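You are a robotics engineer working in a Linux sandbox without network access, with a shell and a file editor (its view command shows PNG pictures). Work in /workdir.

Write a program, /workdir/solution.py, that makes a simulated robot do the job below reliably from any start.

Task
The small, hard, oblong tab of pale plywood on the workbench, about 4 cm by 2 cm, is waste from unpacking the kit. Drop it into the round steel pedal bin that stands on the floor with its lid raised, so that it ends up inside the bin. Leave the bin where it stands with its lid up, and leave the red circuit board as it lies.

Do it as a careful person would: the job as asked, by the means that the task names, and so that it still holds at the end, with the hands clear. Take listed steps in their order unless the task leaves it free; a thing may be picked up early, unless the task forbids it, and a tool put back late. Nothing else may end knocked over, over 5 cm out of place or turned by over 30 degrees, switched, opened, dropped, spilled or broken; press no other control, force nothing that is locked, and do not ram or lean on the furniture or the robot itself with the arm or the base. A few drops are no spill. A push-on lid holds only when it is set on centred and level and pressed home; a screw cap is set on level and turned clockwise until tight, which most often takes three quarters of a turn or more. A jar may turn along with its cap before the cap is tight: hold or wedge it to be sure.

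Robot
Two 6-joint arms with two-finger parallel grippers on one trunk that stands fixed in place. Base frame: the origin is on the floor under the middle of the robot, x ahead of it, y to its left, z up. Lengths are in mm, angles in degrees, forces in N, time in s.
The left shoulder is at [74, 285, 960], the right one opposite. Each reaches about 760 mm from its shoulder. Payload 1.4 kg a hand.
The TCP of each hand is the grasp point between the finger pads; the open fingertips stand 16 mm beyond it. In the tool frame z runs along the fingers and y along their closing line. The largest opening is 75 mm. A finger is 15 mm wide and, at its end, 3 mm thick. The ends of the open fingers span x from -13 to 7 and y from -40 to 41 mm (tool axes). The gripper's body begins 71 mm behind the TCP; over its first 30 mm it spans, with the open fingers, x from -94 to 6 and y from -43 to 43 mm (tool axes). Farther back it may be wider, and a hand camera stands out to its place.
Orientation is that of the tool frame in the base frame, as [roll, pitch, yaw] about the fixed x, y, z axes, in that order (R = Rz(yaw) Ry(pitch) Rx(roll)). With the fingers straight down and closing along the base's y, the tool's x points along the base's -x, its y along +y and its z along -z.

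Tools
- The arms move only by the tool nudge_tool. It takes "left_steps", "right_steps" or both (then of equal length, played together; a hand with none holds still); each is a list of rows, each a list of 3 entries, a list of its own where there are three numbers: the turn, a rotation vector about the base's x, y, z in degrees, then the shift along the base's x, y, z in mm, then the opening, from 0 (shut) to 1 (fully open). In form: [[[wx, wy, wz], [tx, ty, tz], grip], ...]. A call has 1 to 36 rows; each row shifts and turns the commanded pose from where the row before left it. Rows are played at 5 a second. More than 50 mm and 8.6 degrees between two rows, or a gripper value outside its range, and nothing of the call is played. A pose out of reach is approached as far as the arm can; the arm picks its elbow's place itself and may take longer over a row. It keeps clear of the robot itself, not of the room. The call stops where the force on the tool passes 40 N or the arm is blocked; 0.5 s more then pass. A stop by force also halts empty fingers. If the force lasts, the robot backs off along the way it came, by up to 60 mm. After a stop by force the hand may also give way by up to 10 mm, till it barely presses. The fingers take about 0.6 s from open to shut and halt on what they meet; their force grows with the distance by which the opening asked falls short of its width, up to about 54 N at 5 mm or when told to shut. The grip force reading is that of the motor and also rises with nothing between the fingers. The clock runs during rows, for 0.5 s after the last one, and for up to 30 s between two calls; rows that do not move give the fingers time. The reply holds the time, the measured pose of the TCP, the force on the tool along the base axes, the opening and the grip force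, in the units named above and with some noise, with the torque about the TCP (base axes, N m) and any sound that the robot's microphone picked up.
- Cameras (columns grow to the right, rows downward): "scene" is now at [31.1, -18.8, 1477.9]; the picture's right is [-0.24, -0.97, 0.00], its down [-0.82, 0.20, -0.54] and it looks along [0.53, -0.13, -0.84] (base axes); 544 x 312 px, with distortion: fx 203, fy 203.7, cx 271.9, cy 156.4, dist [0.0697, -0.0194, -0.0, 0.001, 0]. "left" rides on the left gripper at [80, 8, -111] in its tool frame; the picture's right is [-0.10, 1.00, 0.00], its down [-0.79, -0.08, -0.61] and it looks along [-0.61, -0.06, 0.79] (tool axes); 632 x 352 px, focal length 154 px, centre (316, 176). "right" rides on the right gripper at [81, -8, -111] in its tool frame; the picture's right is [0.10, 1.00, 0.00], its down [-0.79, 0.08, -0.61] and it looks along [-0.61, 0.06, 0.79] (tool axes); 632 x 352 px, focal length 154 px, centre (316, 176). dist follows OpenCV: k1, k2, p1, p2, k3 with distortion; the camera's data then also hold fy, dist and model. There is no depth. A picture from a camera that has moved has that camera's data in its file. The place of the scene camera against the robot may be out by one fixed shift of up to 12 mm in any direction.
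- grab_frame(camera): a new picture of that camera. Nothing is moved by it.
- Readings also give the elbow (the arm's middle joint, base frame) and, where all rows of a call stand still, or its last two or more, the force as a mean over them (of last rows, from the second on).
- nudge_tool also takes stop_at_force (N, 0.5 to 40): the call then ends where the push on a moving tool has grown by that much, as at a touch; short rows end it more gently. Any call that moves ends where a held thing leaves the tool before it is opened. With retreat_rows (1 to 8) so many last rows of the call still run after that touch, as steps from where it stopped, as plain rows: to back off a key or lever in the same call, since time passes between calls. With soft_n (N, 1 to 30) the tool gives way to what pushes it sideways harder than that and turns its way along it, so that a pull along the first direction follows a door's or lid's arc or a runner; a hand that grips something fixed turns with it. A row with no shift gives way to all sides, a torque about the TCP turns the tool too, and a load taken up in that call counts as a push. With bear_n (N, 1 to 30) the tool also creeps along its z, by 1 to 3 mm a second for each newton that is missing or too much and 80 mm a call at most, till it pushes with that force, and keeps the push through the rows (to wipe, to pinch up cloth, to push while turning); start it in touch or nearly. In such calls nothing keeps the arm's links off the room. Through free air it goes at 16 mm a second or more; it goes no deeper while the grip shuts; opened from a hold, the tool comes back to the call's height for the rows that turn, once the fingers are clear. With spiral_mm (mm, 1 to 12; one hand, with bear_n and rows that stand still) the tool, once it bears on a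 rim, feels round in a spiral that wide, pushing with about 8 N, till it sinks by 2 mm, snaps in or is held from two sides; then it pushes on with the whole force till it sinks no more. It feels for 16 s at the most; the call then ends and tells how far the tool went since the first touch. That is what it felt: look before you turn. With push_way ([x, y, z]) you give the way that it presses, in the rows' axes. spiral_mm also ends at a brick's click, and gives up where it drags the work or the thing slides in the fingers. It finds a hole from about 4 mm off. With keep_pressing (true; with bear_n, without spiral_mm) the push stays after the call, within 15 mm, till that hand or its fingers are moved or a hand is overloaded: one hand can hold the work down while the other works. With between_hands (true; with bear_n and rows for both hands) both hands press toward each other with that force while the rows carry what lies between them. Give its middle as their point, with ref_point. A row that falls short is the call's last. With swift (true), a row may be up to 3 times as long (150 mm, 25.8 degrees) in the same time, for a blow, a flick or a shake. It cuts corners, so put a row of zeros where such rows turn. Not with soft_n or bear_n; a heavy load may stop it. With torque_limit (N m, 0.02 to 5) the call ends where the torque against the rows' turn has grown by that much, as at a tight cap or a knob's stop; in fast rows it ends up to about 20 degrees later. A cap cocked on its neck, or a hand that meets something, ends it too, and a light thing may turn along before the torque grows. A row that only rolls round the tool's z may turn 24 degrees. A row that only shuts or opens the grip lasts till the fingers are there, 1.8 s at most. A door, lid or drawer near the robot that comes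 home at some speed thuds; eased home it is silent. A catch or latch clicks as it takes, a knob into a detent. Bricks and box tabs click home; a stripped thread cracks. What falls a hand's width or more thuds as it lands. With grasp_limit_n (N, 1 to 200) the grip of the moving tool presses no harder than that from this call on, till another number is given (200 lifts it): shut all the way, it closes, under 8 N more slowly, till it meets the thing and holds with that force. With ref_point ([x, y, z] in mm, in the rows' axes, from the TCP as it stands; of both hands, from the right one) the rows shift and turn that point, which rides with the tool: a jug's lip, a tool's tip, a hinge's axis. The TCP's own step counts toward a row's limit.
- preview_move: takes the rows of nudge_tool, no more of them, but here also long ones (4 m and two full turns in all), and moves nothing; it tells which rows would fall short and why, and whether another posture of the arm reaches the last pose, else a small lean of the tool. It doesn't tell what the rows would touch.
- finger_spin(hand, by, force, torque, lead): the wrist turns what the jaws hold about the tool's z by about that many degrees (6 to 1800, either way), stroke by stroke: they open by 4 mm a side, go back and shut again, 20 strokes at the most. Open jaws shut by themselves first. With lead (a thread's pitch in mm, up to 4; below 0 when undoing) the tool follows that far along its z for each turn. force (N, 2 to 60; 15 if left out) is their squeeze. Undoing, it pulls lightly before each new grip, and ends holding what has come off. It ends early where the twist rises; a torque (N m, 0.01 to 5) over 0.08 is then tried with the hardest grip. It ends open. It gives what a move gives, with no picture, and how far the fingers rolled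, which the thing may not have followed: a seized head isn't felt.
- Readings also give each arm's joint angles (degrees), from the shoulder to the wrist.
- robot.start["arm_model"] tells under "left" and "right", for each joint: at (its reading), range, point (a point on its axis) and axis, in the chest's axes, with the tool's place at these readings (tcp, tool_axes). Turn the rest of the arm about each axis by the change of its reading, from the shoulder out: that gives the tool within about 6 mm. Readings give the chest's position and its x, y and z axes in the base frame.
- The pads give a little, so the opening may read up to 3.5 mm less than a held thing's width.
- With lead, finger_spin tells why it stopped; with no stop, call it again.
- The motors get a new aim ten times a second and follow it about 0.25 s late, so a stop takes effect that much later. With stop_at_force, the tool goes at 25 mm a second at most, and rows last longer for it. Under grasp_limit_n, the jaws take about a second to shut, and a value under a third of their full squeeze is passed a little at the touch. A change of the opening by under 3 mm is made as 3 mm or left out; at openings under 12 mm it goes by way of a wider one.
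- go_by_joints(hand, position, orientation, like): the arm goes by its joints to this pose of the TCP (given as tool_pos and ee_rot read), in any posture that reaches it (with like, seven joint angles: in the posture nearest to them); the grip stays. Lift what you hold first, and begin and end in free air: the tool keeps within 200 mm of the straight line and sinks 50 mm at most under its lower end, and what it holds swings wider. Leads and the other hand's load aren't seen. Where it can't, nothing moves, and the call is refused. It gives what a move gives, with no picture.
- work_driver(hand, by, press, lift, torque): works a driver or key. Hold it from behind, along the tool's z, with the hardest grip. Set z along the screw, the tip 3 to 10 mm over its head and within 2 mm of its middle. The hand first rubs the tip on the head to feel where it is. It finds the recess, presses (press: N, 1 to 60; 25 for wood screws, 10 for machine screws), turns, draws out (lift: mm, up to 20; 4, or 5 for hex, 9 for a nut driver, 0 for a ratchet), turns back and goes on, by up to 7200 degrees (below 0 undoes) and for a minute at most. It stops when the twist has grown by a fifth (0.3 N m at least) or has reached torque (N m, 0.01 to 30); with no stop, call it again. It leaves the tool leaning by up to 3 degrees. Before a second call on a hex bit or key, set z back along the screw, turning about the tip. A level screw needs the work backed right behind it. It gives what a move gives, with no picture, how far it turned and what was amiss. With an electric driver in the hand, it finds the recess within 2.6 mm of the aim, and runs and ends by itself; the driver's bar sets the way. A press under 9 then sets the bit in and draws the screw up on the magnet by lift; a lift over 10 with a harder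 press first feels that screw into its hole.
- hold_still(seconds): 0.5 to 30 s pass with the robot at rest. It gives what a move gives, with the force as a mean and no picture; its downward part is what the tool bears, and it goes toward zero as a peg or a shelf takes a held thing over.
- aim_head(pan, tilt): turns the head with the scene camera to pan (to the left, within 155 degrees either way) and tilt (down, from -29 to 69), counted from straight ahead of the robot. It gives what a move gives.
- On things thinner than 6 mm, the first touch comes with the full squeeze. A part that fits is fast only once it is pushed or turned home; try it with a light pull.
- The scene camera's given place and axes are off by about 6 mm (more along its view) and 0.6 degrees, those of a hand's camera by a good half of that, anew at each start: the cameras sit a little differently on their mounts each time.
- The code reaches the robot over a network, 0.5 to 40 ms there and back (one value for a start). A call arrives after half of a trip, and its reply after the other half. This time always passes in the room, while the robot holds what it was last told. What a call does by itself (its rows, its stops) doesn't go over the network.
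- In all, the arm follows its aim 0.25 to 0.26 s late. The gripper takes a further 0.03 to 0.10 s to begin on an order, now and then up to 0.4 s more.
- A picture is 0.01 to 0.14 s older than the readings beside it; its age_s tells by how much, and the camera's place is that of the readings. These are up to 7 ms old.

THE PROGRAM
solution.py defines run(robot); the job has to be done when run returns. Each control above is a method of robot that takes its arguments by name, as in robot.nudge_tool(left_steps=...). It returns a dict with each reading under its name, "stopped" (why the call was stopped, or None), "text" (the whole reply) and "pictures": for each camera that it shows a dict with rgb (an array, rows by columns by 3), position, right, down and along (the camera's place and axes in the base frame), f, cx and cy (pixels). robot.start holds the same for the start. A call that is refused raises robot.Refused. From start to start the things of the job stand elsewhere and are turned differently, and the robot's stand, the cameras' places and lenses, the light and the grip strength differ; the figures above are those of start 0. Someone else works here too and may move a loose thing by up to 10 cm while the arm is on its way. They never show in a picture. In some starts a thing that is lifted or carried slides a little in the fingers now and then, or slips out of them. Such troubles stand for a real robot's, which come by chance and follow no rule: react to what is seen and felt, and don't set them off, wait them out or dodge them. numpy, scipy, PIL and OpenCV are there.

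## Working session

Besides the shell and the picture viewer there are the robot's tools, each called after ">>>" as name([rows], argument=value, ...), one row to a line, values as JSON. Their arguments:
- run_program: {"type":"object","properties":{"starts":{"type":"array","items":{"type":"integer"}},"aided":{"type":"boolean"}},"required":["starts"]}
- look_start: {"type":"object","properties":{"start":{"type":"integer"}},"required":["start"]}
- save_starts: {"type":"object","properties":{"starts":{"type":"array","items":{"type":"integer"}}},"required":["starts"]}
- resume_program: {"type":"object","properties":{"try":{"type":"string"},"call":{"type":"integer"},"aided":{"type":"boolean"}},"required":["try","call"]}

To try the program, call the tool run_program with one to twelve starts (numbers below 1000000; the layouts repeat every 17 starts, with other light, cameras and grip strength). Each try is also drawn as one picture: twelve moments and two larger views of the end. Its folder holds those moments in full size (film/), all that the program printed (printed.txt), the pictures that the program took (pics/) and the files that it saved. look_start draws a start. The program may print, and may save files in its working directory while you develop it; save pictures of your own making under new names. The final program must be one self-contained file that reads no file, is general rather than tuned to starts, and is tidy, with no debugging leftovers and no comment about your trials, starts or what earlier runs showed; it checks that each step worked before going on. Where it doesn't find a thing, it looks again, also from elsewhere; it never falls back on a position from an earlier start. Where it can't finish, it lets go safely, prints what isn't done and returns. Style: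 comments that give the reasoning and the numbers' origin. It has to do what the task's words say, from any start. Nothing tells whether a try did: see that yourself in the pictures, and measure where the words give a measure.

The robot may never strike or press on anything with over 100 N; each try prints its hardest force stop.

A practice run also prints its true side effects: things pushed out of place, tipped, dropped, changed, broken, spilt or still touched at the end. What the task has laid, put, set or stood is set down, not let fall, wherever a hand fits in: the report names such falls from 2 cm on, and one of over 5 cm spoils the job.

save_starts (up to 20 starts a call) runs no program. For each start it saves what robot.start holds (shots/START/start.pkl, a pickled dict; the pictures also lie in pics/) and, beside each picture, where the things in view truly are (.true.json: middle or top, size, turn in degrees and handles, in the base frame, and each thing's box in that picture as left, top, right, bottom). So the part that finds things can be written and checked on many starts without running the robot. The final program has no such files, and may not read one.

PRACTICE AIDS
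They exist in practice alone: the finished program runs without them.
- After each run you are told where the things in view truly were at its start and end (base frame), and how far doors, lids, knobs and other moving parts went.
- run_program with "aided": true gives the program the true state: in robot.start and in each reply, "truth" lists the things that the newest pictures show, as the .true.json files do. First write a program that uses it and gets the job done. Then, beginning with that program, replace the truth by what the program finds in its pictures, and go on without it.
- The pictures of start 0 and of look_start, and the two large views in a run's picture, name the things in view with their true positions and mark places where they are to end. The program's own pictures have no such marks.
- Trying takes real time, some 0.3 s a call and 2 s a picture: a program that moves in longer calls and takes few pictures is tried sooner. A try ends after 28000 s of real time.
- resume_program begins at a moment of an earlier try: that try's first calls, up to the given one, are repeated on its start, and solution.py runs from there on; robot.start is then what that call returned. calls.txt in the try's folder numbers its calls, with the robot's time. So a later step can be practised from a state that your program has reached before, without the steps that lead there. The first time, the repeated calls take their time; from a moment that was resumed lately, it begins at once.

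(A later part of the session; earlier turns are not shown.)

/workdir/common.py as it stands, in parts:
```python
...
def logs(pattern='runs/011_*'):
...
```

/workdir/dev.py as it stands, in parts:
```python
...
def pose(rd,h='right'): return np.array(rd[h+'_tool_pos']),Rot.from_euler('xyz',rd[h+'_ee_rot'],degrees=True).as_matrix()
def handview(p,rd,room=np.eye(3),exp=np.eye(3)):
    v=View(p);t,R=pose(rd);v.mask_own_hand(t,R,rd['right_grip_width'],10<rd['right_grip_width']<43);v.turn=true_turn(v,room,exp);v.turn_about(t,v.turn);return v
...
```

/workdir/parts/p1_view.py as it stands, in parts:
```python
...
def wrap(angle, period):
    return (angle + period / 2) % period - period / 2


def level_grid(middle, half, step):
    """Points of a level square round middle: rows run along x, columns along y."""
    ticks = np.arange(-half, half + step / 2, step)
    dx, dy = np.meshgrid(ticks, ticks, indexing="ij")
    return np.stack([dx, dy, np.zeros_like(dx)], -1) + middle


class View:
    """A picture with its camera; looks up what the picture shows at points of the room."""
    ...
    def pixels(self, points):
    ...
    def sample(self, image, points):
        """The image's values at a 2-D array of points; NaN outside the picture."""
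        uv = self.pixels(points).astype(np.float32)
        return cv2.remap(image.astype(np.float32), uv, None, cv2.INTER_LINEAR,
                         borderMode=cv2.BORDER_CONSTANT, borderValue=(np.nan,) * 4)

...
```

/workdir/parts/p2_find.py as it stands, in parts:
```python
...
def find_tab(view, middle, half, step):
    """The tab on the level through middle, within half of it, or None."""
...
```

View /workdir/pics/m.png

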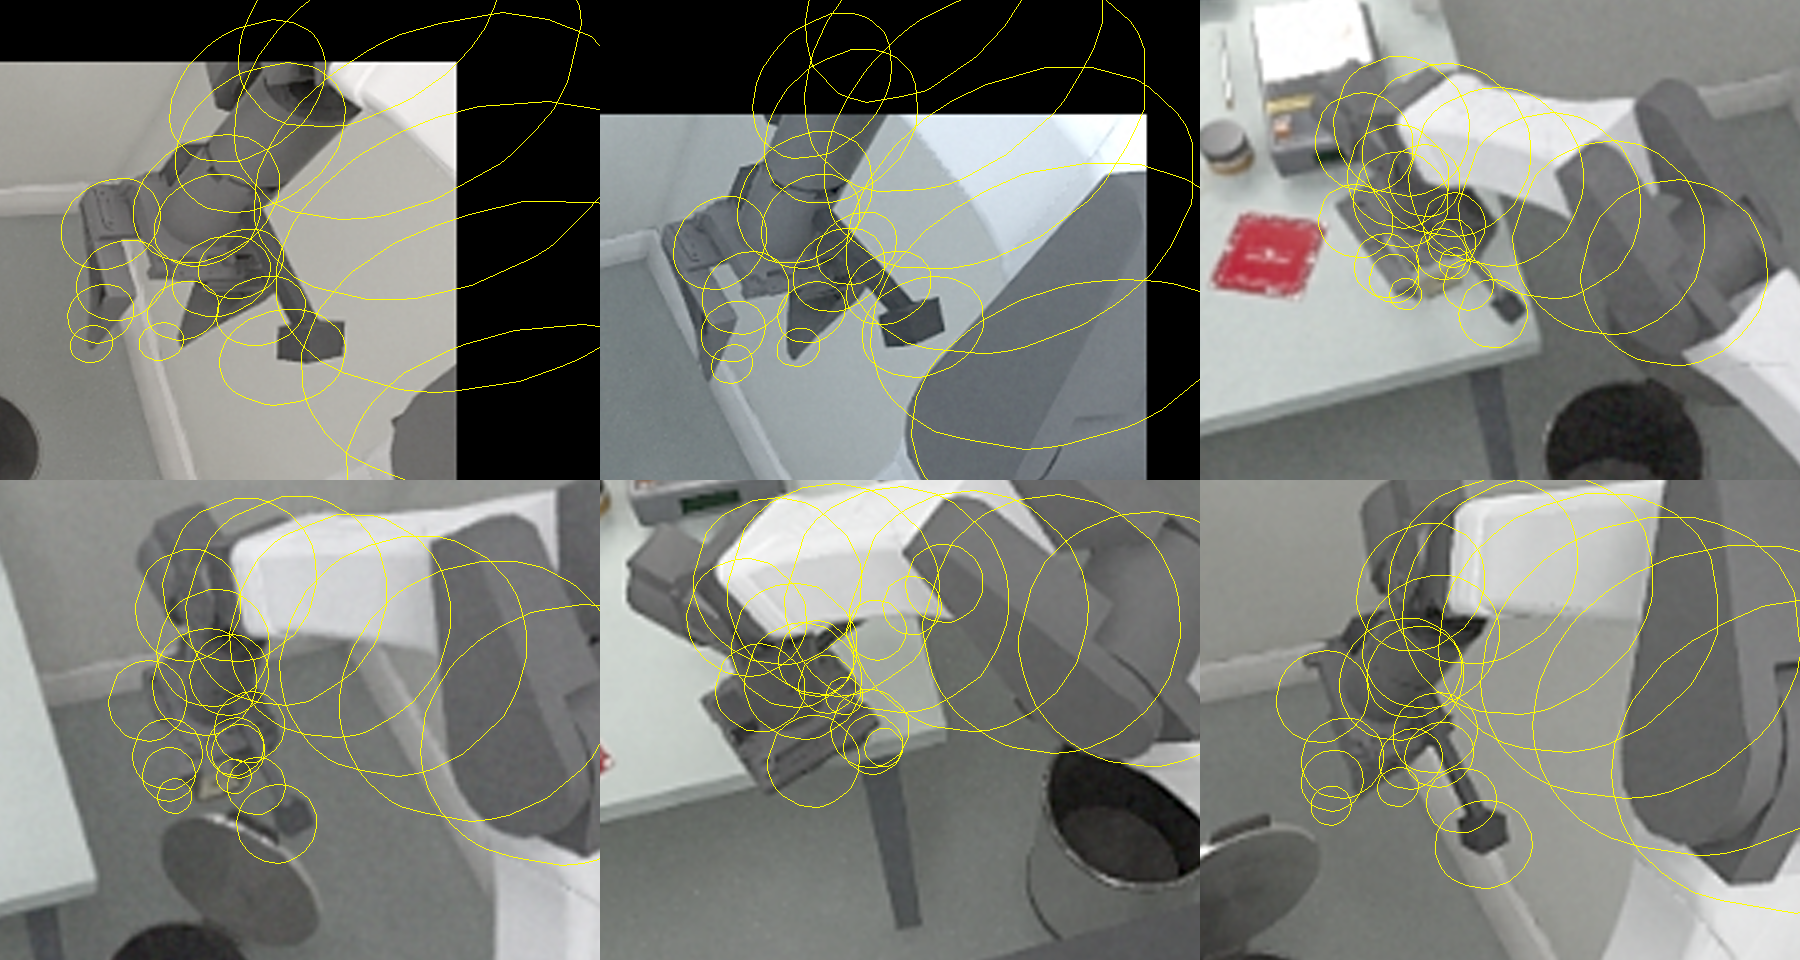

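```bash
cd /workdir && cat > e12.py <<'E'
from dev import *
ims=[]
for d,k,c,p,rd,T in list(logs())+list(logs('runs/005_*')):
    if '005' in d:k+=3
    if c!='right':continue
    if k in(3,4,5,6,8):
        v=handview(p,rd);tt=T['plywood spacer'];t,R=pose(rd);R=v.turn@R;tips=t+16*R[:,2]
        f=find_tab(v,np.r_[tips[:2],765.],140,1.)
        if k==3:print('\n',d[-2:],'lean',round(np.degrees(np.arccos(-R[2,2]))),end=' ')
        if k==6:print('TOUCH %.1f'%tips[2],end=' ')
        if f is None:print(k,'None',end=' | ');continue
        P=v.origin+(f.middle-v.origin)/f.scale
        print(k,(f.middle-tt['centre'])[:2].round().astype(int),round(wrap(f.heading-tt['yaw'],180)),'s%.2f z%.0f'%(f.scale,P[2]-5),end=' | ')
    if k==14 and T['plywood spacer']['centre'][2]<100:
        v=handview(p,rd);g=level_grid(np.r_[T['pedal bin']['centre'][:2],28.],130,2.)
        top=np.nan_to_num(v.sample(v.rgb,g));b=cv2.GaussianBlur(top,(0,0),2)+4
        ims.append(np.vstack([np.clip(top*2.5,0,255),np.dstack([np.clip(100+500*np.log(b[...,0]/b[...,2]),0,255)]*3)]))
cv2.imwrite('pics/m.png',cv2.resize(np.hstack(ims)[...,::-1],None,fx=1.5,fy=1.5))
E
python3 e12.py
```

```text
 17 lean 15 3 [-1  1] -1 s1.04 z768 | 4 [-2  3] 0 s1.05 z767 | 5 [-2  2] 0 s1.04 z764 | TOUCH 762.5 6 [-2  4] -2 s1.06 z765 | 8 [-3  3] 2 s1.03 z762 | 
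 20 lean 7 3 [ 3 -1] -1 s1.01 z763 | 4 [ 4 -1] 0 s1.01 z761 | 5 [ 4 -1] 0 s1.02 z762 | TOUCH 761.2 6 [ 4 -1] 0 s1.02 z762 | 8 [2 0] -1 s0.95 z754 | 
 22 lean 9 3 [ 4 -3] -1 s1.01 z762 | 4 [ 3 -1] 0 s1.00 z760 | 5 [ 4 -2] -1 s1.01 z761 | TOUCH 761.8 6 [ 3 -2] 0 s1.00 z760 | 8 [2 0] -2 s0.94 z754 | 
 24 lean 18 3 [ 1 11] -1 s1.05 z770 | 4 [ 1 12] -1 s1.06 z768 | 5 [-3 10] -18 s0.91 z749 | TOUCH 766.8 6 [6 9] -20 s0.89 z748 | 8 [ 5 15] -2 s1.09 z768 | 
 26 lean 18 3 [-4  5] -1 s1.01 z762 | 4 [-2  4] -1 s1.02 z762 | 5 [-4  4] -1 s1.01 z761 | TOUCH 766.6 6 [-5  5] -1 s1.00 z760 | 8 [-3  4] 3 s1.00 z760 | 
 27 lean 2 3 [ -4 -10] 0 s1.02 z765 | 4 [ -2 -12] 0 s1.01 z762 | 5 None | TOUCH 760.8 6 None | 8 [ -2 -11] -1 s1.01 z761 | 
 29 lean 25 3 [0 3] 1 s1.04 z769 | 4 [0 2] -1 s0.99 z758 | 5 [-10   2] 1 s1.05 z765 | TOUCH 762.5 6 [-51 119] -76 s0.87 z749 | 8 [-5 -2] 0 s1.07 z765 | 
 30 lean 2 3 [-4  6] 0 s0.98 z755 | 4 [-3  8] -1 s1.01 z761 | 5 [-3  7] 0 s0.98 z757 | TOUCH 762.0 6 [-3  8] -1 s0.96 z755 | 8 [-4  8] 2 s0.92 z750 | 
 t1 lean 35 3 [-1 13] 0 s1.02 z764 | 4 [-1 15] 0 s1.02 z762 | 5 [-1 15] 1 s1.00 z760 | TOUCH 766.7 6 [-1 15] 0 s1.00 z760 | 8 [-1 21] 2 s0.90 z754 | 
 t2 lean 9 3 [-1 11] 0 s1.01 z763 | 4 [-3 11] 0 s0.99 z759 | 5 [-2  9] -1 s0.99 z759 | TOUCH 763.5 6 [-3 10] -1 s0.97 z757 | 8 [-4 11] 1 s0.95 z754 | [ WARN:0@3.249] global loadsave.cpp:1063 imwrite_ Unsupported depth image for selected encoder is fallbacked to CV_8U.
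```

View /workdir/pics/m.png

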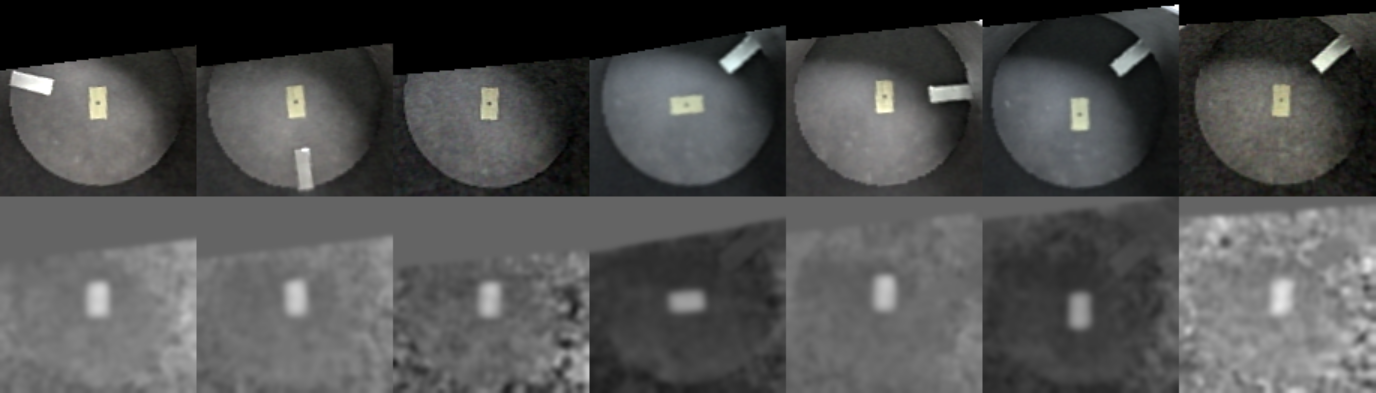

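```bash
cd /workdir && cat > e13.py <<'E'
from dev import *
def tip_px(view,guess):
    u0,v0=np.round(guess).astype(int)-14
    patch=view.rgb[v0:v0+32,u0:u0+29].max(2).astype(np.float32)
    patch=cv2.resize(patch,None,fx=4,fy=4,interpolation=cv2.INTER_CUBIC)
    dark,bright=np.percentile(patch,[5,70])
    if bright<1.8*dark:return None
    lab=cv2.connectedComponents((patch<dark+.45*(bright-dark)).astype(np.uint8))[1]
    low=lab[-1][lab[-1]>0]
    if not len(low):return None
    r,c=np.nonzero(lab==np.bincount(low).argmax())
    if r.min()==0:return None
    top=r<r.min()+6
    return np.array([u0,v0])+(np.array([c[top].mean(),r.min()])+.5)/4-.5
ims=[]
for d,k,c,p,rd,T in list(logs())+list(logs('runs/005_*'))+list(logs('runs/006_*')):
    if '005' in d or '006' in d:k+=3
    if c!='right' or k not in(3,4,5,6):continue
    v=View(p);t,R=pose(rd);w=rd['right_grip_width']
    if k==3:print('\n',d[-2:],end=' ')
    for s in(-1,1):
        g=v.pixels((t+R@[5,s*(w/2+1),16])[None])[0];f=tip_px(v,g)
        print(None if f is None else '%5.1f %5.1f'%tuple(f-g),end=', ' if s<0 else ' | ')
    if k==6:ims.append(cv2.resize(p['rgb'][125:205,266:366],None,fx=3,fy=3,interpolation=cv2.INTER_CUBIC))
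cv2.imwrite('pics/m.png',np.vstack([np.hstack(ims[i:i+5]) for i in(0,5)])[...,::-1])
E
python3 e13.py
```

```text
 17  -1.7   0.3,   1.6   0.7 |  -1.6   0.2,   1.7   1.1 |  -0.9   0.3,   1.6   1.0 |  -1.0   0.4, -11.4 -13.5 | 
 20 None,   1.9   2.5 | None,   2.2   2.4 |   1.3   2.2,   1.8   2.3 |   1.4   2.2,   1.7   2.7 | 
 22  -0.9   1.7,  -0.6   1.8 | -13.8 -13.9,  -0.6   1.7 |  -1.2   2.4,  -0.4   2.3 |   3.6   1.1,  -0.5   2.1 | 
 24  -5.1   0.2,  -1.9   0.8 |  -5.2   0.2,  -2.0   1.1 | -11.1  -1.0,  -1.9   0.4 |  -4.5  -0.3,  -2.1   0.3 | 
 26   1.1  -3.8,   1.4  -3.2 |   0.7  -3.8,   1.4  -3.2 |   1.0  -4.0,   1.4  -3.5 |   1.0  -4.1,   1.3  -3.8 | 
 27   4.4  -1.1,   5.7  -1.2 |   3.9  -1.2,   5.4  -1.0 |   4.3  -1.1,   5.6  -1.4 |   5.6  -1.0,   5.3  -1.5 | 
 29  -1.4   0.7,   2.6   0.8 |   3.4   0.5,   2.6   0.1 |   3.4   0.2,   2.8  -0.0 |   3.2   0.2,   2.3  -0.3 | 
 30 None,   1.3  -1.4 | None,   1.3  -1.4 |  -0.0  -2.0,   1.2  -1.4 |   0.0  -2.0,   1.3  -1.4 | 
 t1   0.2   0.8,  -0.1   1.2 |   0.3   0.7,  -0.4   0.9 |  -0.1   1.0,  -0.2   1.0 |  -0.3   0.2,  -0.3   0.8 | 
 t2 None,   5.2  -3.3 |   6.0  -3.6,   4.9  -3.7 |   5.5  -3.6,   5.6  -3.5 |   5.6  -3.5,   5.3  -3.6 | 
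 t4  -2.6  -1.4,   3.0  -0.3 |  -2.4  -2.2,   3.0  -1.2 |  -1.9  -1.2,   2.0  -0.6 |  -1.7  -1.8, -11.3 -10.2 | 
```

View /workdir/pics/m.png

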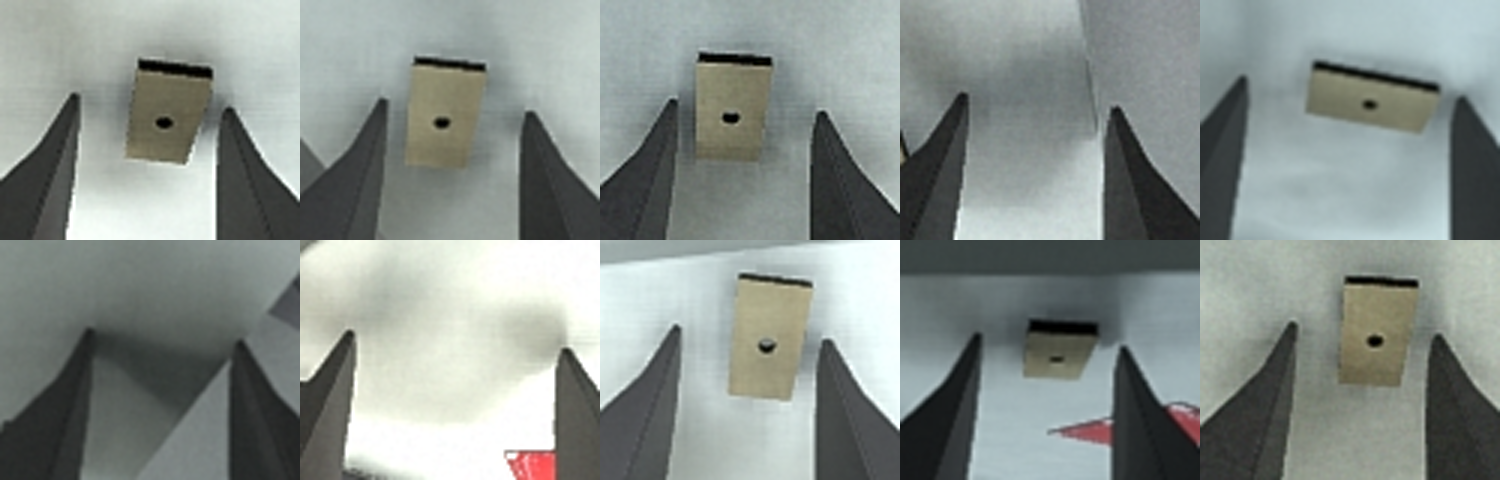

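```bash
cd /workdir && ls && cat parts/p1_view.py
```

```text
aided1.py
aided2.py
aided3.py
common.py
dev.py
e1.py
e10.py
e11.py
e12.py
e13.py
e2.py
e3.py
e4.py
e5.py
e6.py
e7.py
e8.py
e9.py
mont.py
parts
pics
runs
shots
solution.py
start0
tab.py
# ---------------------------------------------------------------- pictures

def unit(v):
    return v / np.linalg.norm(v, axis=-1, keepdims=True)


def way(heading):
    """Level unit vector(s) for heading(s) in degrees."""
    a = np.radians(heading)
    return np.stack([np.cos(a), np.sin(a), np.zeros_like(a)], -1)


def wrap(angle, period):
    return (angle + period / 2) % period - period / 2


def level_grid(middle, half, step):
    """Points of a level square round middle: rows run along x, columns along y."""
    ticks = np.arange(-half, half + step / 2, step)
    dx, dy = np.meshgrid(ticks, ticks, indexing="ij")
    return np.stack([dx, dy, np.zeros_like(dx)], -1) + middle


class View:
    """A picture with its camera; looks up what the picture shows at points of the room."""

    def __init__(self, picture):
        self.rgb = np.asarray(picture["rgb"])
        self.origin = np.array(picture["position"], float)
        self.axes = np.array([picture[k] for k in ("right", "down", "along")], float)
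        # OpenCV counts from the first pixel's middle, the camera data from its corner.
        self.lens = np.array([[picture["f"], 0, picture["cx"] - 0.5],
                              [0, picture.get("fy", picture["f"]), picture["cy"] - 0.5],
                              [0, 0, 1]])
        self.dist = np.array(picture.get("dist", np.zeros(5)), float)
        self.blind = np.zeros(self.rgb.shape[:2], bool)

    def pixels(self, points):
        q = (points - self.origin) @ self.axes.T
        x, y = (q[..., k] / np.maximum(q[..., 2], 1e-3) for k in (0, 1))
        r = x * x + y * y
        k1, k2, p1, p2, k3 = self.dist
        gain = 1 + k1 * r + k2 * r ** 2 + k3 * r ** 3
        u = x * gain + 2 * p1 * x * y + p2 * (r + 2 * x * x)
        v = y * gain + 2 * p2 * x * y + p1 * (r + 2 * y * y)
        uv = np.stack([u, v], -1) * np.diag(self.lens)[:2] + self.lens[:2, 2]
        # Far outside the picture the lens polynomial folds back into it.
        uv[(q[..., 2] < 1) | (gain < 0.85) | (r > 25)] = -1e3
        return uv

    def sample(self, image, points):
        """The image's values at a 2-D array of points; NaN outside the picture."""
        uv = self.pixels(points).astype(np.float32)
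        return cv2.remap(image.astype(np.float32), uv, None, cv2.INTER_LINEAR,
                         borderMode=cv2.BORDER_CONSTANT, borderValue=(np.nan,) * 4)

    def shade(self):
        """Log brightness, so that differences are contrasts whatever the exposure."""
        # The 8 grey levels added keep the grain in black places from counting as contrast.
        shade = np.log(cv2.GaussianBlur(self.rgb.mean(2), (0, 0), 0.6) + 8)
        shade[self.blind] = np.nan
        return shade

    def silhouette(self, points):
        """The pixels that a convex body with these corners covers."""
        hull = cv2.convexHull(self.pixels(points).round().astype(np.int32))
        return cv2.fillConvexPoly(np.zeros(self.blind.shape, np.uint8), hull, 1) > 0

    def mask_own_hand(self, tcp, frame, opening, holding):
        finger = FINGER_CORNERS + [0, opening / 2, 0]
        parts = [finger, finger * [1, -1, 1], BODY_CORNERS] + [HELD_CORNERS] * holding
        for corners in parts:
            self.blind |= self.silhouette(tcp + corners @ frame.T)

    def turn_about(self, pivot, turn):
        self.origin = pivot + turn @ (self.origin - pivot)
        self.axes = self.axes @ turn.T

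    def edge_planes(self):
        """For each straight edge of 20 px or more: the normal of its plane of sight, its length."""
        # Gamma 0.6 brings out the edges in the shade under the bench.
        grey = (255 * (self.rgb.mean(2) / 255) ** 0.6).astype(np.uint8)
        found = cv2.createLineSegmentDetector().detect(grey)[0]
        if found is None:
            return np.zeros((0, 3)), np.zeros(0)
        ends = found.reshape(-1, 2, 2).astype(float)
        length = np.linalg.norm(ends[:, 0] - ends[:, 1], axis=1)
        u, v = ends.mean(1).astype(int).T
        keep = (length >= 20) & ~self.blind[v, u]
        flat = cv2.undistortPoints(ends.reshape(-1, 1, 2), self.lens, self.dist).reshape(-1, 2, 2)
        rays = flat @ self.axes[:2] + self.axes[2]
        # The cap keeps a single long edge from outvoting all the others.
        return unit(np.cross(rays[:, 0], rays[:, 1]))[keep], np.minimum(length[keep], 150)


def room_axes(scene):
    """The directions (rows) along which most edges of the room run: two level, one plumb."""
    normals, length = scene.edge_planes()
    headings = np.arange(-45, 45, 0.25)
    off = np.minimum(abs(way(headings) @ normals.T), abs(way(headings + 90) @ normals.T))
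    votes = np.exp(-0.5 * (off / np.radians(1)) ** 2) @ length
    heading = headings[votes.argmax()]
    return np.array([way(heading), way(heading + 90), UP])


def true_turn(view, room, expected):
    """The turn that lays the edges in a hand picture along the room's axes.

    The hand truly lies 2 to 6 degrees from where it is read. Walls, skirting and
    furniture are square, so their edges tell by how much, to about half a degree.
    """
    normals, length = view.edge_planes()
    if len(length) < 8:
        return expected
    ticks = np.arange(-7.5, 7.6, 1.5)
    offsets = np.stack(np.meshgrid(ticks, ticks, ticks), -1).reshape(-1, 3)
    turns = Rotation.from_rotvec(offsets, degrees=True).as_matrix() @ expected
    off = abs(room @ turns @ normals.T).min(1)
    votes = np.exp(-0.5 * (off / np.radians(1.2)) ** 2) @ length
    # Of two readings of the edges that fit alike, the one nearer the expected turn wins.
    turn = turns[(votes * np.exp(-0.5 * (offsets ** 2).sum(1) / 9.0 ** 2)).argmax()]
    for spread in np.radians([1.5, 1.0, 0.7, 0.5, 0.5, 0.4, 0.4]):
        turned = normals @ turn.T
        axis = room[abs(turned @ room.T).argmin(1)]
        miss = (turned * axis).sum(1)
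        slope = np.cross(turned, axis)
        weight = (length / 50) ** 2 / (1 + (miss / spread) ** 2) ** 2
        step = np.linalg.solve(slope.T @ (slope * weight[:, None]) + 0.05 * np.eye(3),
                               -slope.T @ (weight * miss))
        turn = Rotation.from_rotvec(step).as_matrix() @ turn
    return turn
```

```bash
cd /workdir && cat parts/p2_find.py
```

```text
# ---------------------------------------------------------------- finding things

@dataclass
class Tab:
    middle: np.ndarray  # of its top face
    heading: float      # of its long side
    scale: float        # its seen size over its real size, at the height searched


@dataclass
class Bin:
    middle: np.ndarray  # of its mouth
    lid_heading: float  # from the mouth's middle to the lid


def bench_colour(top):
    """The bench's colour in a top view: it is the largest bright thing there."""
    seen = top[np.isfinite(top).all(-1)]
    if len(seen) < 100:
        return None
    bright = seen.mean(1)
    return np.median(seen[bright > 0.8 * np.percentile(bright, 92)], axis=0) + 1e-3


def bare_bench(top, colour):
    """Where a top view shows the bench's own colour, shaded by a third at the most."""
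    ratio = np.nan_to_num(top) / colour
    light = ratio.mean(-1)
    return (light > 0.66) & (np.ptp(ratio, axis=-1) < 0.13 * light)


def find_tab(view, middle, half, step):
    """The tab on the level through middle, within half of it, or None."""
    grid = level_grid(middle, half, step)
    top = view.sample(view.rgb, grid)
    colour = bench_colour(top)
    if colour is None:
        return None
    ratio = cv2.GaussianBlur(np.nan_to_num(top) / colour, (0, 0), 1.0)
    # Against the bench's colour the plywood measures 0.79 in red, 0.74 in green and
    # 0.61 in blue, whatever the cast. Red less blue is zero on the bench, in its shade
    # and on the tab's burnt sides, so its sum gives the top face's area despite blur.
    tan = ratio[..., 0] - ratio[..., 2]
    likely = (tan > 0.07) & (ratio[..., 1] > 0.72 * ratio[..., 0])
    count, labels, stats, _ = cv2.connectedComponentsWithStats(likely.astype(np.uint8))
    bare = bare_bench(top, colour)
    best, best_misfit = None, 3.0
    for label in range(1, count):
        if not 0.25 < stats[label, cv2.CC_STAT_AREA] * step ** 2 / TAB_AREA < 3:
            continue
        away = ndimage.distance_transform_edt(labels != label) * step
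        core = (away == 0) & (tan >= np.percentile(tan[away == 0], 50))
        # The floor of 20 % shuts out the grain around the face.
        weight = np.clip((tan / np.median(tan[core]) - 0.2) / 0.6, 0, 1) * (away <= 4)
        centre = np.average(grid, axis=(0, 1), weights=weight)
        spread = np.cov(grid[..., :2].reshape(-1, 2).T, aweights=weight.ravel(), ddof=0)
        variances, directions = np.linalg.eigh(spread)
        width, length = np.sqrt(12 * variances)  # a rectangle's variance is side^2 / 12
        scale = np.sqrt(weight.sum() * step ** 2 / TAB_AREA)
        red, green, blue = np.median(ratio[core], axis=0)
        ring = bare[(away > 8) & (away < 20)].mean()
        # Each term is 1 at a miss that blur or light can still explain.
        misfit = np.linalg.norm([np.log(scale) / 0.2,
                                 np.log(length / width * TAB_WIDTH / TAB_LENGTH) / 0.25,
                                 (blue / red - 0.77) / 0.08,
                                 np.log(green / 0.74) / 0.25,
                                 (1 - ring) / 0.35])
        if misfit < best_misfit:
            heading = np.degrees(np.arctan2(directions[1, 1], directions[0, 1]))
            best, best_misfit = Tab(centre, heading, scale), misfit
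    return best


def bench_outline(scene, tab_middle):
    """The convex outline (x, y) of the bench's top around the tab, or None."""
    step = 3.0
    grid = level_grid(tab_middle - TAB_THICK * UP, 300, step)
    top = scene.sample(scene.rgb, grid)
    bare = bare_bench(top, bench_colour(top)).astype(np.uint8)
    # Opening by 7 cells (21 mm) cuts off skirting and other thin bright things behind it.
    bare = cv2.morphologyEx(bare, cv2.MORPH_OPEN, np.ones((7, 7), np.uint8))
    labels = cv2.connectedComponents(bare)[1]
    beside = labels[(np.linalg.norm(grid - tab_middle, axis=-1) < 80) & (labels > 0)]
    if not len(beside):
        return None
    points = grid[labels == np.bincount(beside).argmax()][:, :2]
    return cv2.convexHull(points.astype(np.float32))[:, 0]


def mouth_contrast(view, middle, half, step):
    """For each point of a level grid: how well a bin's dark mouth fits round it."""
    margin = int(np.ceil((MOUTH_RADIUS + 15) / step))
    shade = view.sample(view.shade(), level_grid(middle, half + margin * step, step))
    size = len(shade) - 2 * margin

    def shifted(offset):
        i, j = margin + np.round(offset[:2] / step).astype(int)
        return shade[i:i + size, j:j + size]

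    # Inside, the mouth is 3 times darker than rim and floor. Clipping the contrast makes
    # a whole round count for more than a short stretch of a stronger edge.
    gap = 2 * step
    rays = way(np.arange(0, 360, 7.5))
    return np.mean([np.nan_to_num(np.clip(shifted((MOUTH_RADIUS + gap) * ray)
                                          - shifted((MOUTH_RADIUS - gap) * ray), -0.3, 0.5))
                    for ray in rays], axis=0) / 0.5


def find_mouth(views, middle, half):
    """The middle of the bin's mouth within half of middle, or None.

    All views vote for the place; the first (a hand's) then gives it to 2 mm.
    """
    for step, voters in ((5.0, views), (2.0, views[:1])):
        votes = np.mean([mouth_contrast(v, middle, half, step) for v in voters], axis=0)
        votes = cv2.GaussianBlur(votes, (0, 0), 1.0)
        middle = level_grid(middle, half, step)[np.unravel_index(votes.argmax(), votes.shape)]
        half = 30
    # A mouth in full view scores 0.8 to 1, other dark things under 0.35.
    return middle if votes.max() > 0.4 else None


def lid_frame(mouth, heading):
    """The raised lid's middle and its axes (rows): sideways, upward, outward."""
    out = way(heading)
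    back = np.radians(LID_OPEN - 90)
    axes = np.array([np.cross(UP, out), UP * np.cos(back) + out * np.sin(back),
                     out * np.cos(back) - UP * np.sin(back)])
    return mouth + LID_OUT * out + LID_UP * UP, axes


def lid_votes(view, mouth):
    """For each of LID_HEADINGS: how much the view's edges speak for a lid there."""
    circle = way(np.arange(0, 360, 5.0))
    outlines = np.array([middle + LID_RADIUS * circle @ axes
                         for middle, axes in (lid_frame(mouth, h) for h in LID_HEADINGS)])
    uv = view.pixels(outlines)
    along = (np.roll(uv, 1, axis=1) - np.roll(uv, -1, axis=1)) / 2
    normal = unit(along[..., ::-1] * [1, -1] + 1e-9)
    # The edges of the bin's own body would pass for a lid seen edge-on.
    rim = mouth + (BIN_RADIUS + 6) * circle
    shade = view.shade().astype(np.float32)
    shade[view.silhouette(np.vstack([rim, rim * [1, 1, 0]]))] = np.nan

    def at(places):
        return cv2.remap(shade, places.astype(np.float32), None, cv2.INTER_LINEAR,
                         borderMode=cv2.BORDER_CONSTANT, borderValue=np.nan)

    tangent = normal[..., ::-1] * [1, -1]
    edge = np.full(uv.shape[:2], np.nan)
    for shift in (-1.5, 0, 1.5):
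        # An edge that runs with the outline changes across it and not along it.
        place = uv + shift * normal
        edge = np.fmax(edge, abs(at(place + normal) - at(place - normal))
                       - 2 * abs(at(place + tangent) - at(place - tangent)))
    # Steel against the grey floor is a faint edge, so 8 % already counts in full; plain
    # floor counts against the heading, and what is out of sight counts for nothing.
    evidence = np.nan_to_num(np.clip(edge / 0.08, 0, 1) - 0.25)
    return (evidence * np.minimum(np.linalg.norm(along, axis=-1), 3)).sum(1)
```

```bash
cd /workdir && cat parts/p3_arm.py dev.py common.py
```

```text
# ---------------------------------------------------------------- the arm's reach and bulk

def hand_frame(heading, lean):
    """Tool axes (columns): the closing line level, the fingers leaning toward heading."""
    heading, lean = np.broadcast_arrays(np.asarray(heading, float), np.radians(lean))
    ahead, c, s = way(heading), np.cos(lean)[..., None], np.sin(lean)[..., None]
    return np.stack([-c * ahead - s * UP, np.cross(UP, ahead), s * ahead - c * UP], -1)


class ArmModel:
    """The right arm's kinematics, for many poses at once."""

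    def __init__(self, start):
        model = start["arm_model"]["right"]
        chest, axes = np.array(start["chest position"]), np.array(start["chest axes"])
        real = [i for i, axis in enumerate(model["axis"]) if any(axis)]
        self.axes = unit(np.array(model["axis"], float)[real]) @ axes
        self.points = np.array(model["point"], float)[real] @ axes + chest
        self.tcp = np.array(model["tcp"]) @ axes + chest
        self.frame = Rotation.from_matrix((np.array(model["tool_axes"]) @ axes).T).as_matrix()
        self.at = np.array(model["at"], float)[real]
        # 3 degrees are kept from each stop. The elbow is straight at 15 degrees, where
        # the arm can no longer be steered outward, so it stays 15 degrees short of that.
        self.low, self.high = (np.array(model["range"], float)[real] + [3, -3]).T
        self.low[2] = 30

    def bearing(self, point):
        """The heading of point as seen from the arm's first, upright axis."""
        dx, dy = (point - self.points[0])[:2]
        return np.degrees(np.arctan2(dy, dx))

    def forward(self, angles):
        """TCP, tool axes, and each joint's point and axis at these joint angles."""
        turn, shift = np.tile(np.eye(3), (len(angles), 1, 1)), np.zeros((len(angles), 3))
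        points, axes = [], []
        for axis, point, change in zip(self.axes, self.points, (angles - self.at).T):
            points.append(turn @ point + shift)
            axes.append(turn @ axis)
            turn = turn @ Rotation.from_rotvec(change[:, None] * axis, degrees=True).as_matrix()
            shift = points[-1] - turn @ point
        return turn @ self.tcp + shift, turn @ self.frame, np.stack(points, 1), np.stack(axes, 1)

    def solve(self, tips, frames):
        """Whether the fingertips reach these poses with the elbow up, and the joints' points."""
        goal = tips - TIP * frames[:, :, 2]
        angles = np.tile([0.0, 70, 70, 30, 90, 0], (len(goal), 1))
        lever = 200  # mm for each radian: the hand's length
        for _ in range(16):
            tcp, frame, points, axes = self.forward(angles)
            twist = Rotation.from_matrix(frames @ frame.transpose(0, 2, 1)).as_rotvec()
            miss = np.hstack([goal - tcp, lever * twist])
            slope = np.concatenate([np.cross(axes, tcp[:, None] - points), lever * axes], 2)
            step = np.linalg.solve(slope @ slope.transpose(0, 2, 1) + 50 * np.eye(6),
                                   slope @ miss[..., None])[..., 0]
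            angles = np.clip(angles + np.clip(np.degrees(step), -25, 25), self.low, self.high)
        return np.linalg.norm(miss, axis=1) < 1.5, points

    def balls(self, tips, frames):
        """Reachability, and the middles and radii of balls that enclose hand and forearm."""
        reached, joints = self.solve(tips, frames)
        hand = tips[:, None] + (HAND_BALLS[:, :3] - [0, 0, TIP]) @ frames.transpose(0, 2, 1)
        elbow, wrist = joints[:, 2, None], joints[:, 3, None]
        share = np.linspace(0, 1, 6)[:, None]
        middles = np.concatenate([hand, joints[:, 4, None], wrist + share * (elbow - wrist)], 1)
        return reached, middles, np.r_[HAND_BALLS[:, 3], WRIST_BALL, FOREARM_BALLS]
from common import *
from scipy.spatial.transform import Rotation
UP=np.array([0,0,1.])
HAND_OUTLINE=np.array([(x,s*y,z) for x,y,z in [(0,44,20),(25,25,18),(8,62,-65),(-20,45,-140)] for s in(-1,1)],float)
FINGER_CORNERS=np.array([(3,-3,18),(3,7,18),(-20,-5,-10),(9,-3,-60),(9,28,-58),(-70,-3,-62),(-70,28,-62)],float)
BODY_CORNERS=np.array([(x,s*y,z) for x,y,z in [(-20,52,-66),(9,52,-68),(9,45,-105),(-20,30,-150)] for s in(-1,1)],float)
HELD_CORNERS=np.array([(x,y,z) for x,z in[(24,8),(24,22),(-24,22),(-24,8)] for y in(-24,24)],float)
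LID_HEADINGS=np.arange(0,360,3.);BIN_RADIUS=125
exec(open('parts/p1_view.py').read())
from dataclasses import dataclass
from scipy import ndimage
TAB_LENGTH,TAB_WIDTH,TAB_THICK=42,22,5;TAB_AREA=42*22-30;MOUTH_RADIUS=116;LID_OPEN=94;LID_OUT=144;LID_UP=129;LID_RADIUS=123
exec(open('parts/p2_find.py').read())
def pose(rd,h='right'): return np.array(rd[h+'_tool_pos']),Rot.from_euler('xyz',rd[h+'_ee_rot'],degrees=True).as_matrix()
def handview(p,rd,room=np.eye(3),exp=np.eye(3)):
    v=View(p);t,R=pose(rd);v.mask_own_hand(t,R,rd['right_grip_width'],10<rd['right_grip_width']<43);v.turn=true_turn(v,room,exp);v.turn_about(t,v.turn);return v
def lidpts(c,phi,r=128,d=148,z=474,n=48):
    a=np.linspace(0,2*np.pi,n,endpoint=False)[:,None];u=way(phi);w=way(phi+90.);up=UP*np.cos(.07)+u*np.sin(.07)
    return np.r_[c[:2],z]+d*u+r*(np.cos(a)*w+np.sin(a)*up)
TIP=16
HAND_BALLS=np.array([(0,-30,3,16),(0,30,3,16),(-12,-34,-25,24),(-12,34,-25,24),(-15,-38,-65,30),(-15,38,-65,30),(-65,-38,-70,34),(-65,38,-70,34),(-44,0,-115,42),(-44,0,-165,42),(20,0,-125,22),(55,-4,-122,22),(88,-8,-119,30)],float)
WRIST_BALL=40;FOREARM_BALLS=[50,60,60,60,60,55]
exec(open('parts/p3_arm.py').read())
import pickle,json,glob,cv2
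import numpy as np
from scipy.spatial.transform import Rotation as Rot
def load(s):
    d=pickle.load(open(f'shots/{s}/start.pkl','rb'))
    T={c:{t['name']:t for t in json.load(open(f'shots/{s}/pics/000_{c}.true.json'))['things']} for c in ['scene','left','right']}
    return d,T
def proj(p,X):
    X=np.atleast_2d(X).astype(float)-np.array(p['position'])
    z=X@np.array(p['along']);x=X@np.array(p['right'])/z;y=X@np.array(p['down'])/z
    if 'dist' in p:
        k1,k2,p1,p2,k3=p['dist'];r=x*x+y*y;g=1+k1*r+k2*r*r+k3*r**3
        x,y=x*g+2*p1*x*y+p2*(r+2*x*x),y*g+p1*(r+2*y*y)+2*p2*x*y
    return np.c_[p['f']*x+p['cx'],p.get('fy',p['f'])*y+p['cy']]
def ray(p,uv):
    uv=np.atleast_2d(uv).astype(float)
    K=np.array([[p['f'],0,p['cx']],[0,p.get('fy',p['f']),p['cy']],[0,0,1]])
    n=cv2.undistortPoints(uv[:,None],K,np.array(p.get('dist',np.zeros(5)),float))[:,0]
    return n[:,:1]*np.array(p['right'])+n[:,1:]*np.array(p['down'])+np.array(p['along'])
def onplane(p,uv,z):
    r=ray(p,uv);o=np.array(p['position'])
    return o+r*((z-o[2])/r[:,2:])
def fk(model,q):
    R=np.array(model['tool_axes']).T;p=np.array(model['tcp'],float)
    pts=[np.array(x,float) for x in model['point']]
    for i in range(6,-1,-1):
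        a=np.array(model['axis'][i],float)
        if not a.any(): continue
        M=Rot.from_rotvec(a/np.linalg.norm(a)*np.radians(q[i]-model['at'][i])).as_matrix()
        o=np.array(model['point'][i]);p=o+M@(p-o);R=M@R
        for j in range(i+1,7): pts[j]=o+M@(pts[j]-o)
    return p+[0,0,960],R,np.array(pts)+[0,0,960]
def logs(pattern='runs/011_*'):
    for d in sorted(glob.glob(pattern)):
        try: L=pickle.load(open(d+'/log.pkl','rb'))
        except Exception: continue
        k=0
        for e in L:
            if e[0]=='pic':
                for c,p in e[1]['pictures'].items():
                    yield d,k,c,p,e[2],{t['name']:t for t in e[1].get('truth',[])}
                k+=1
```

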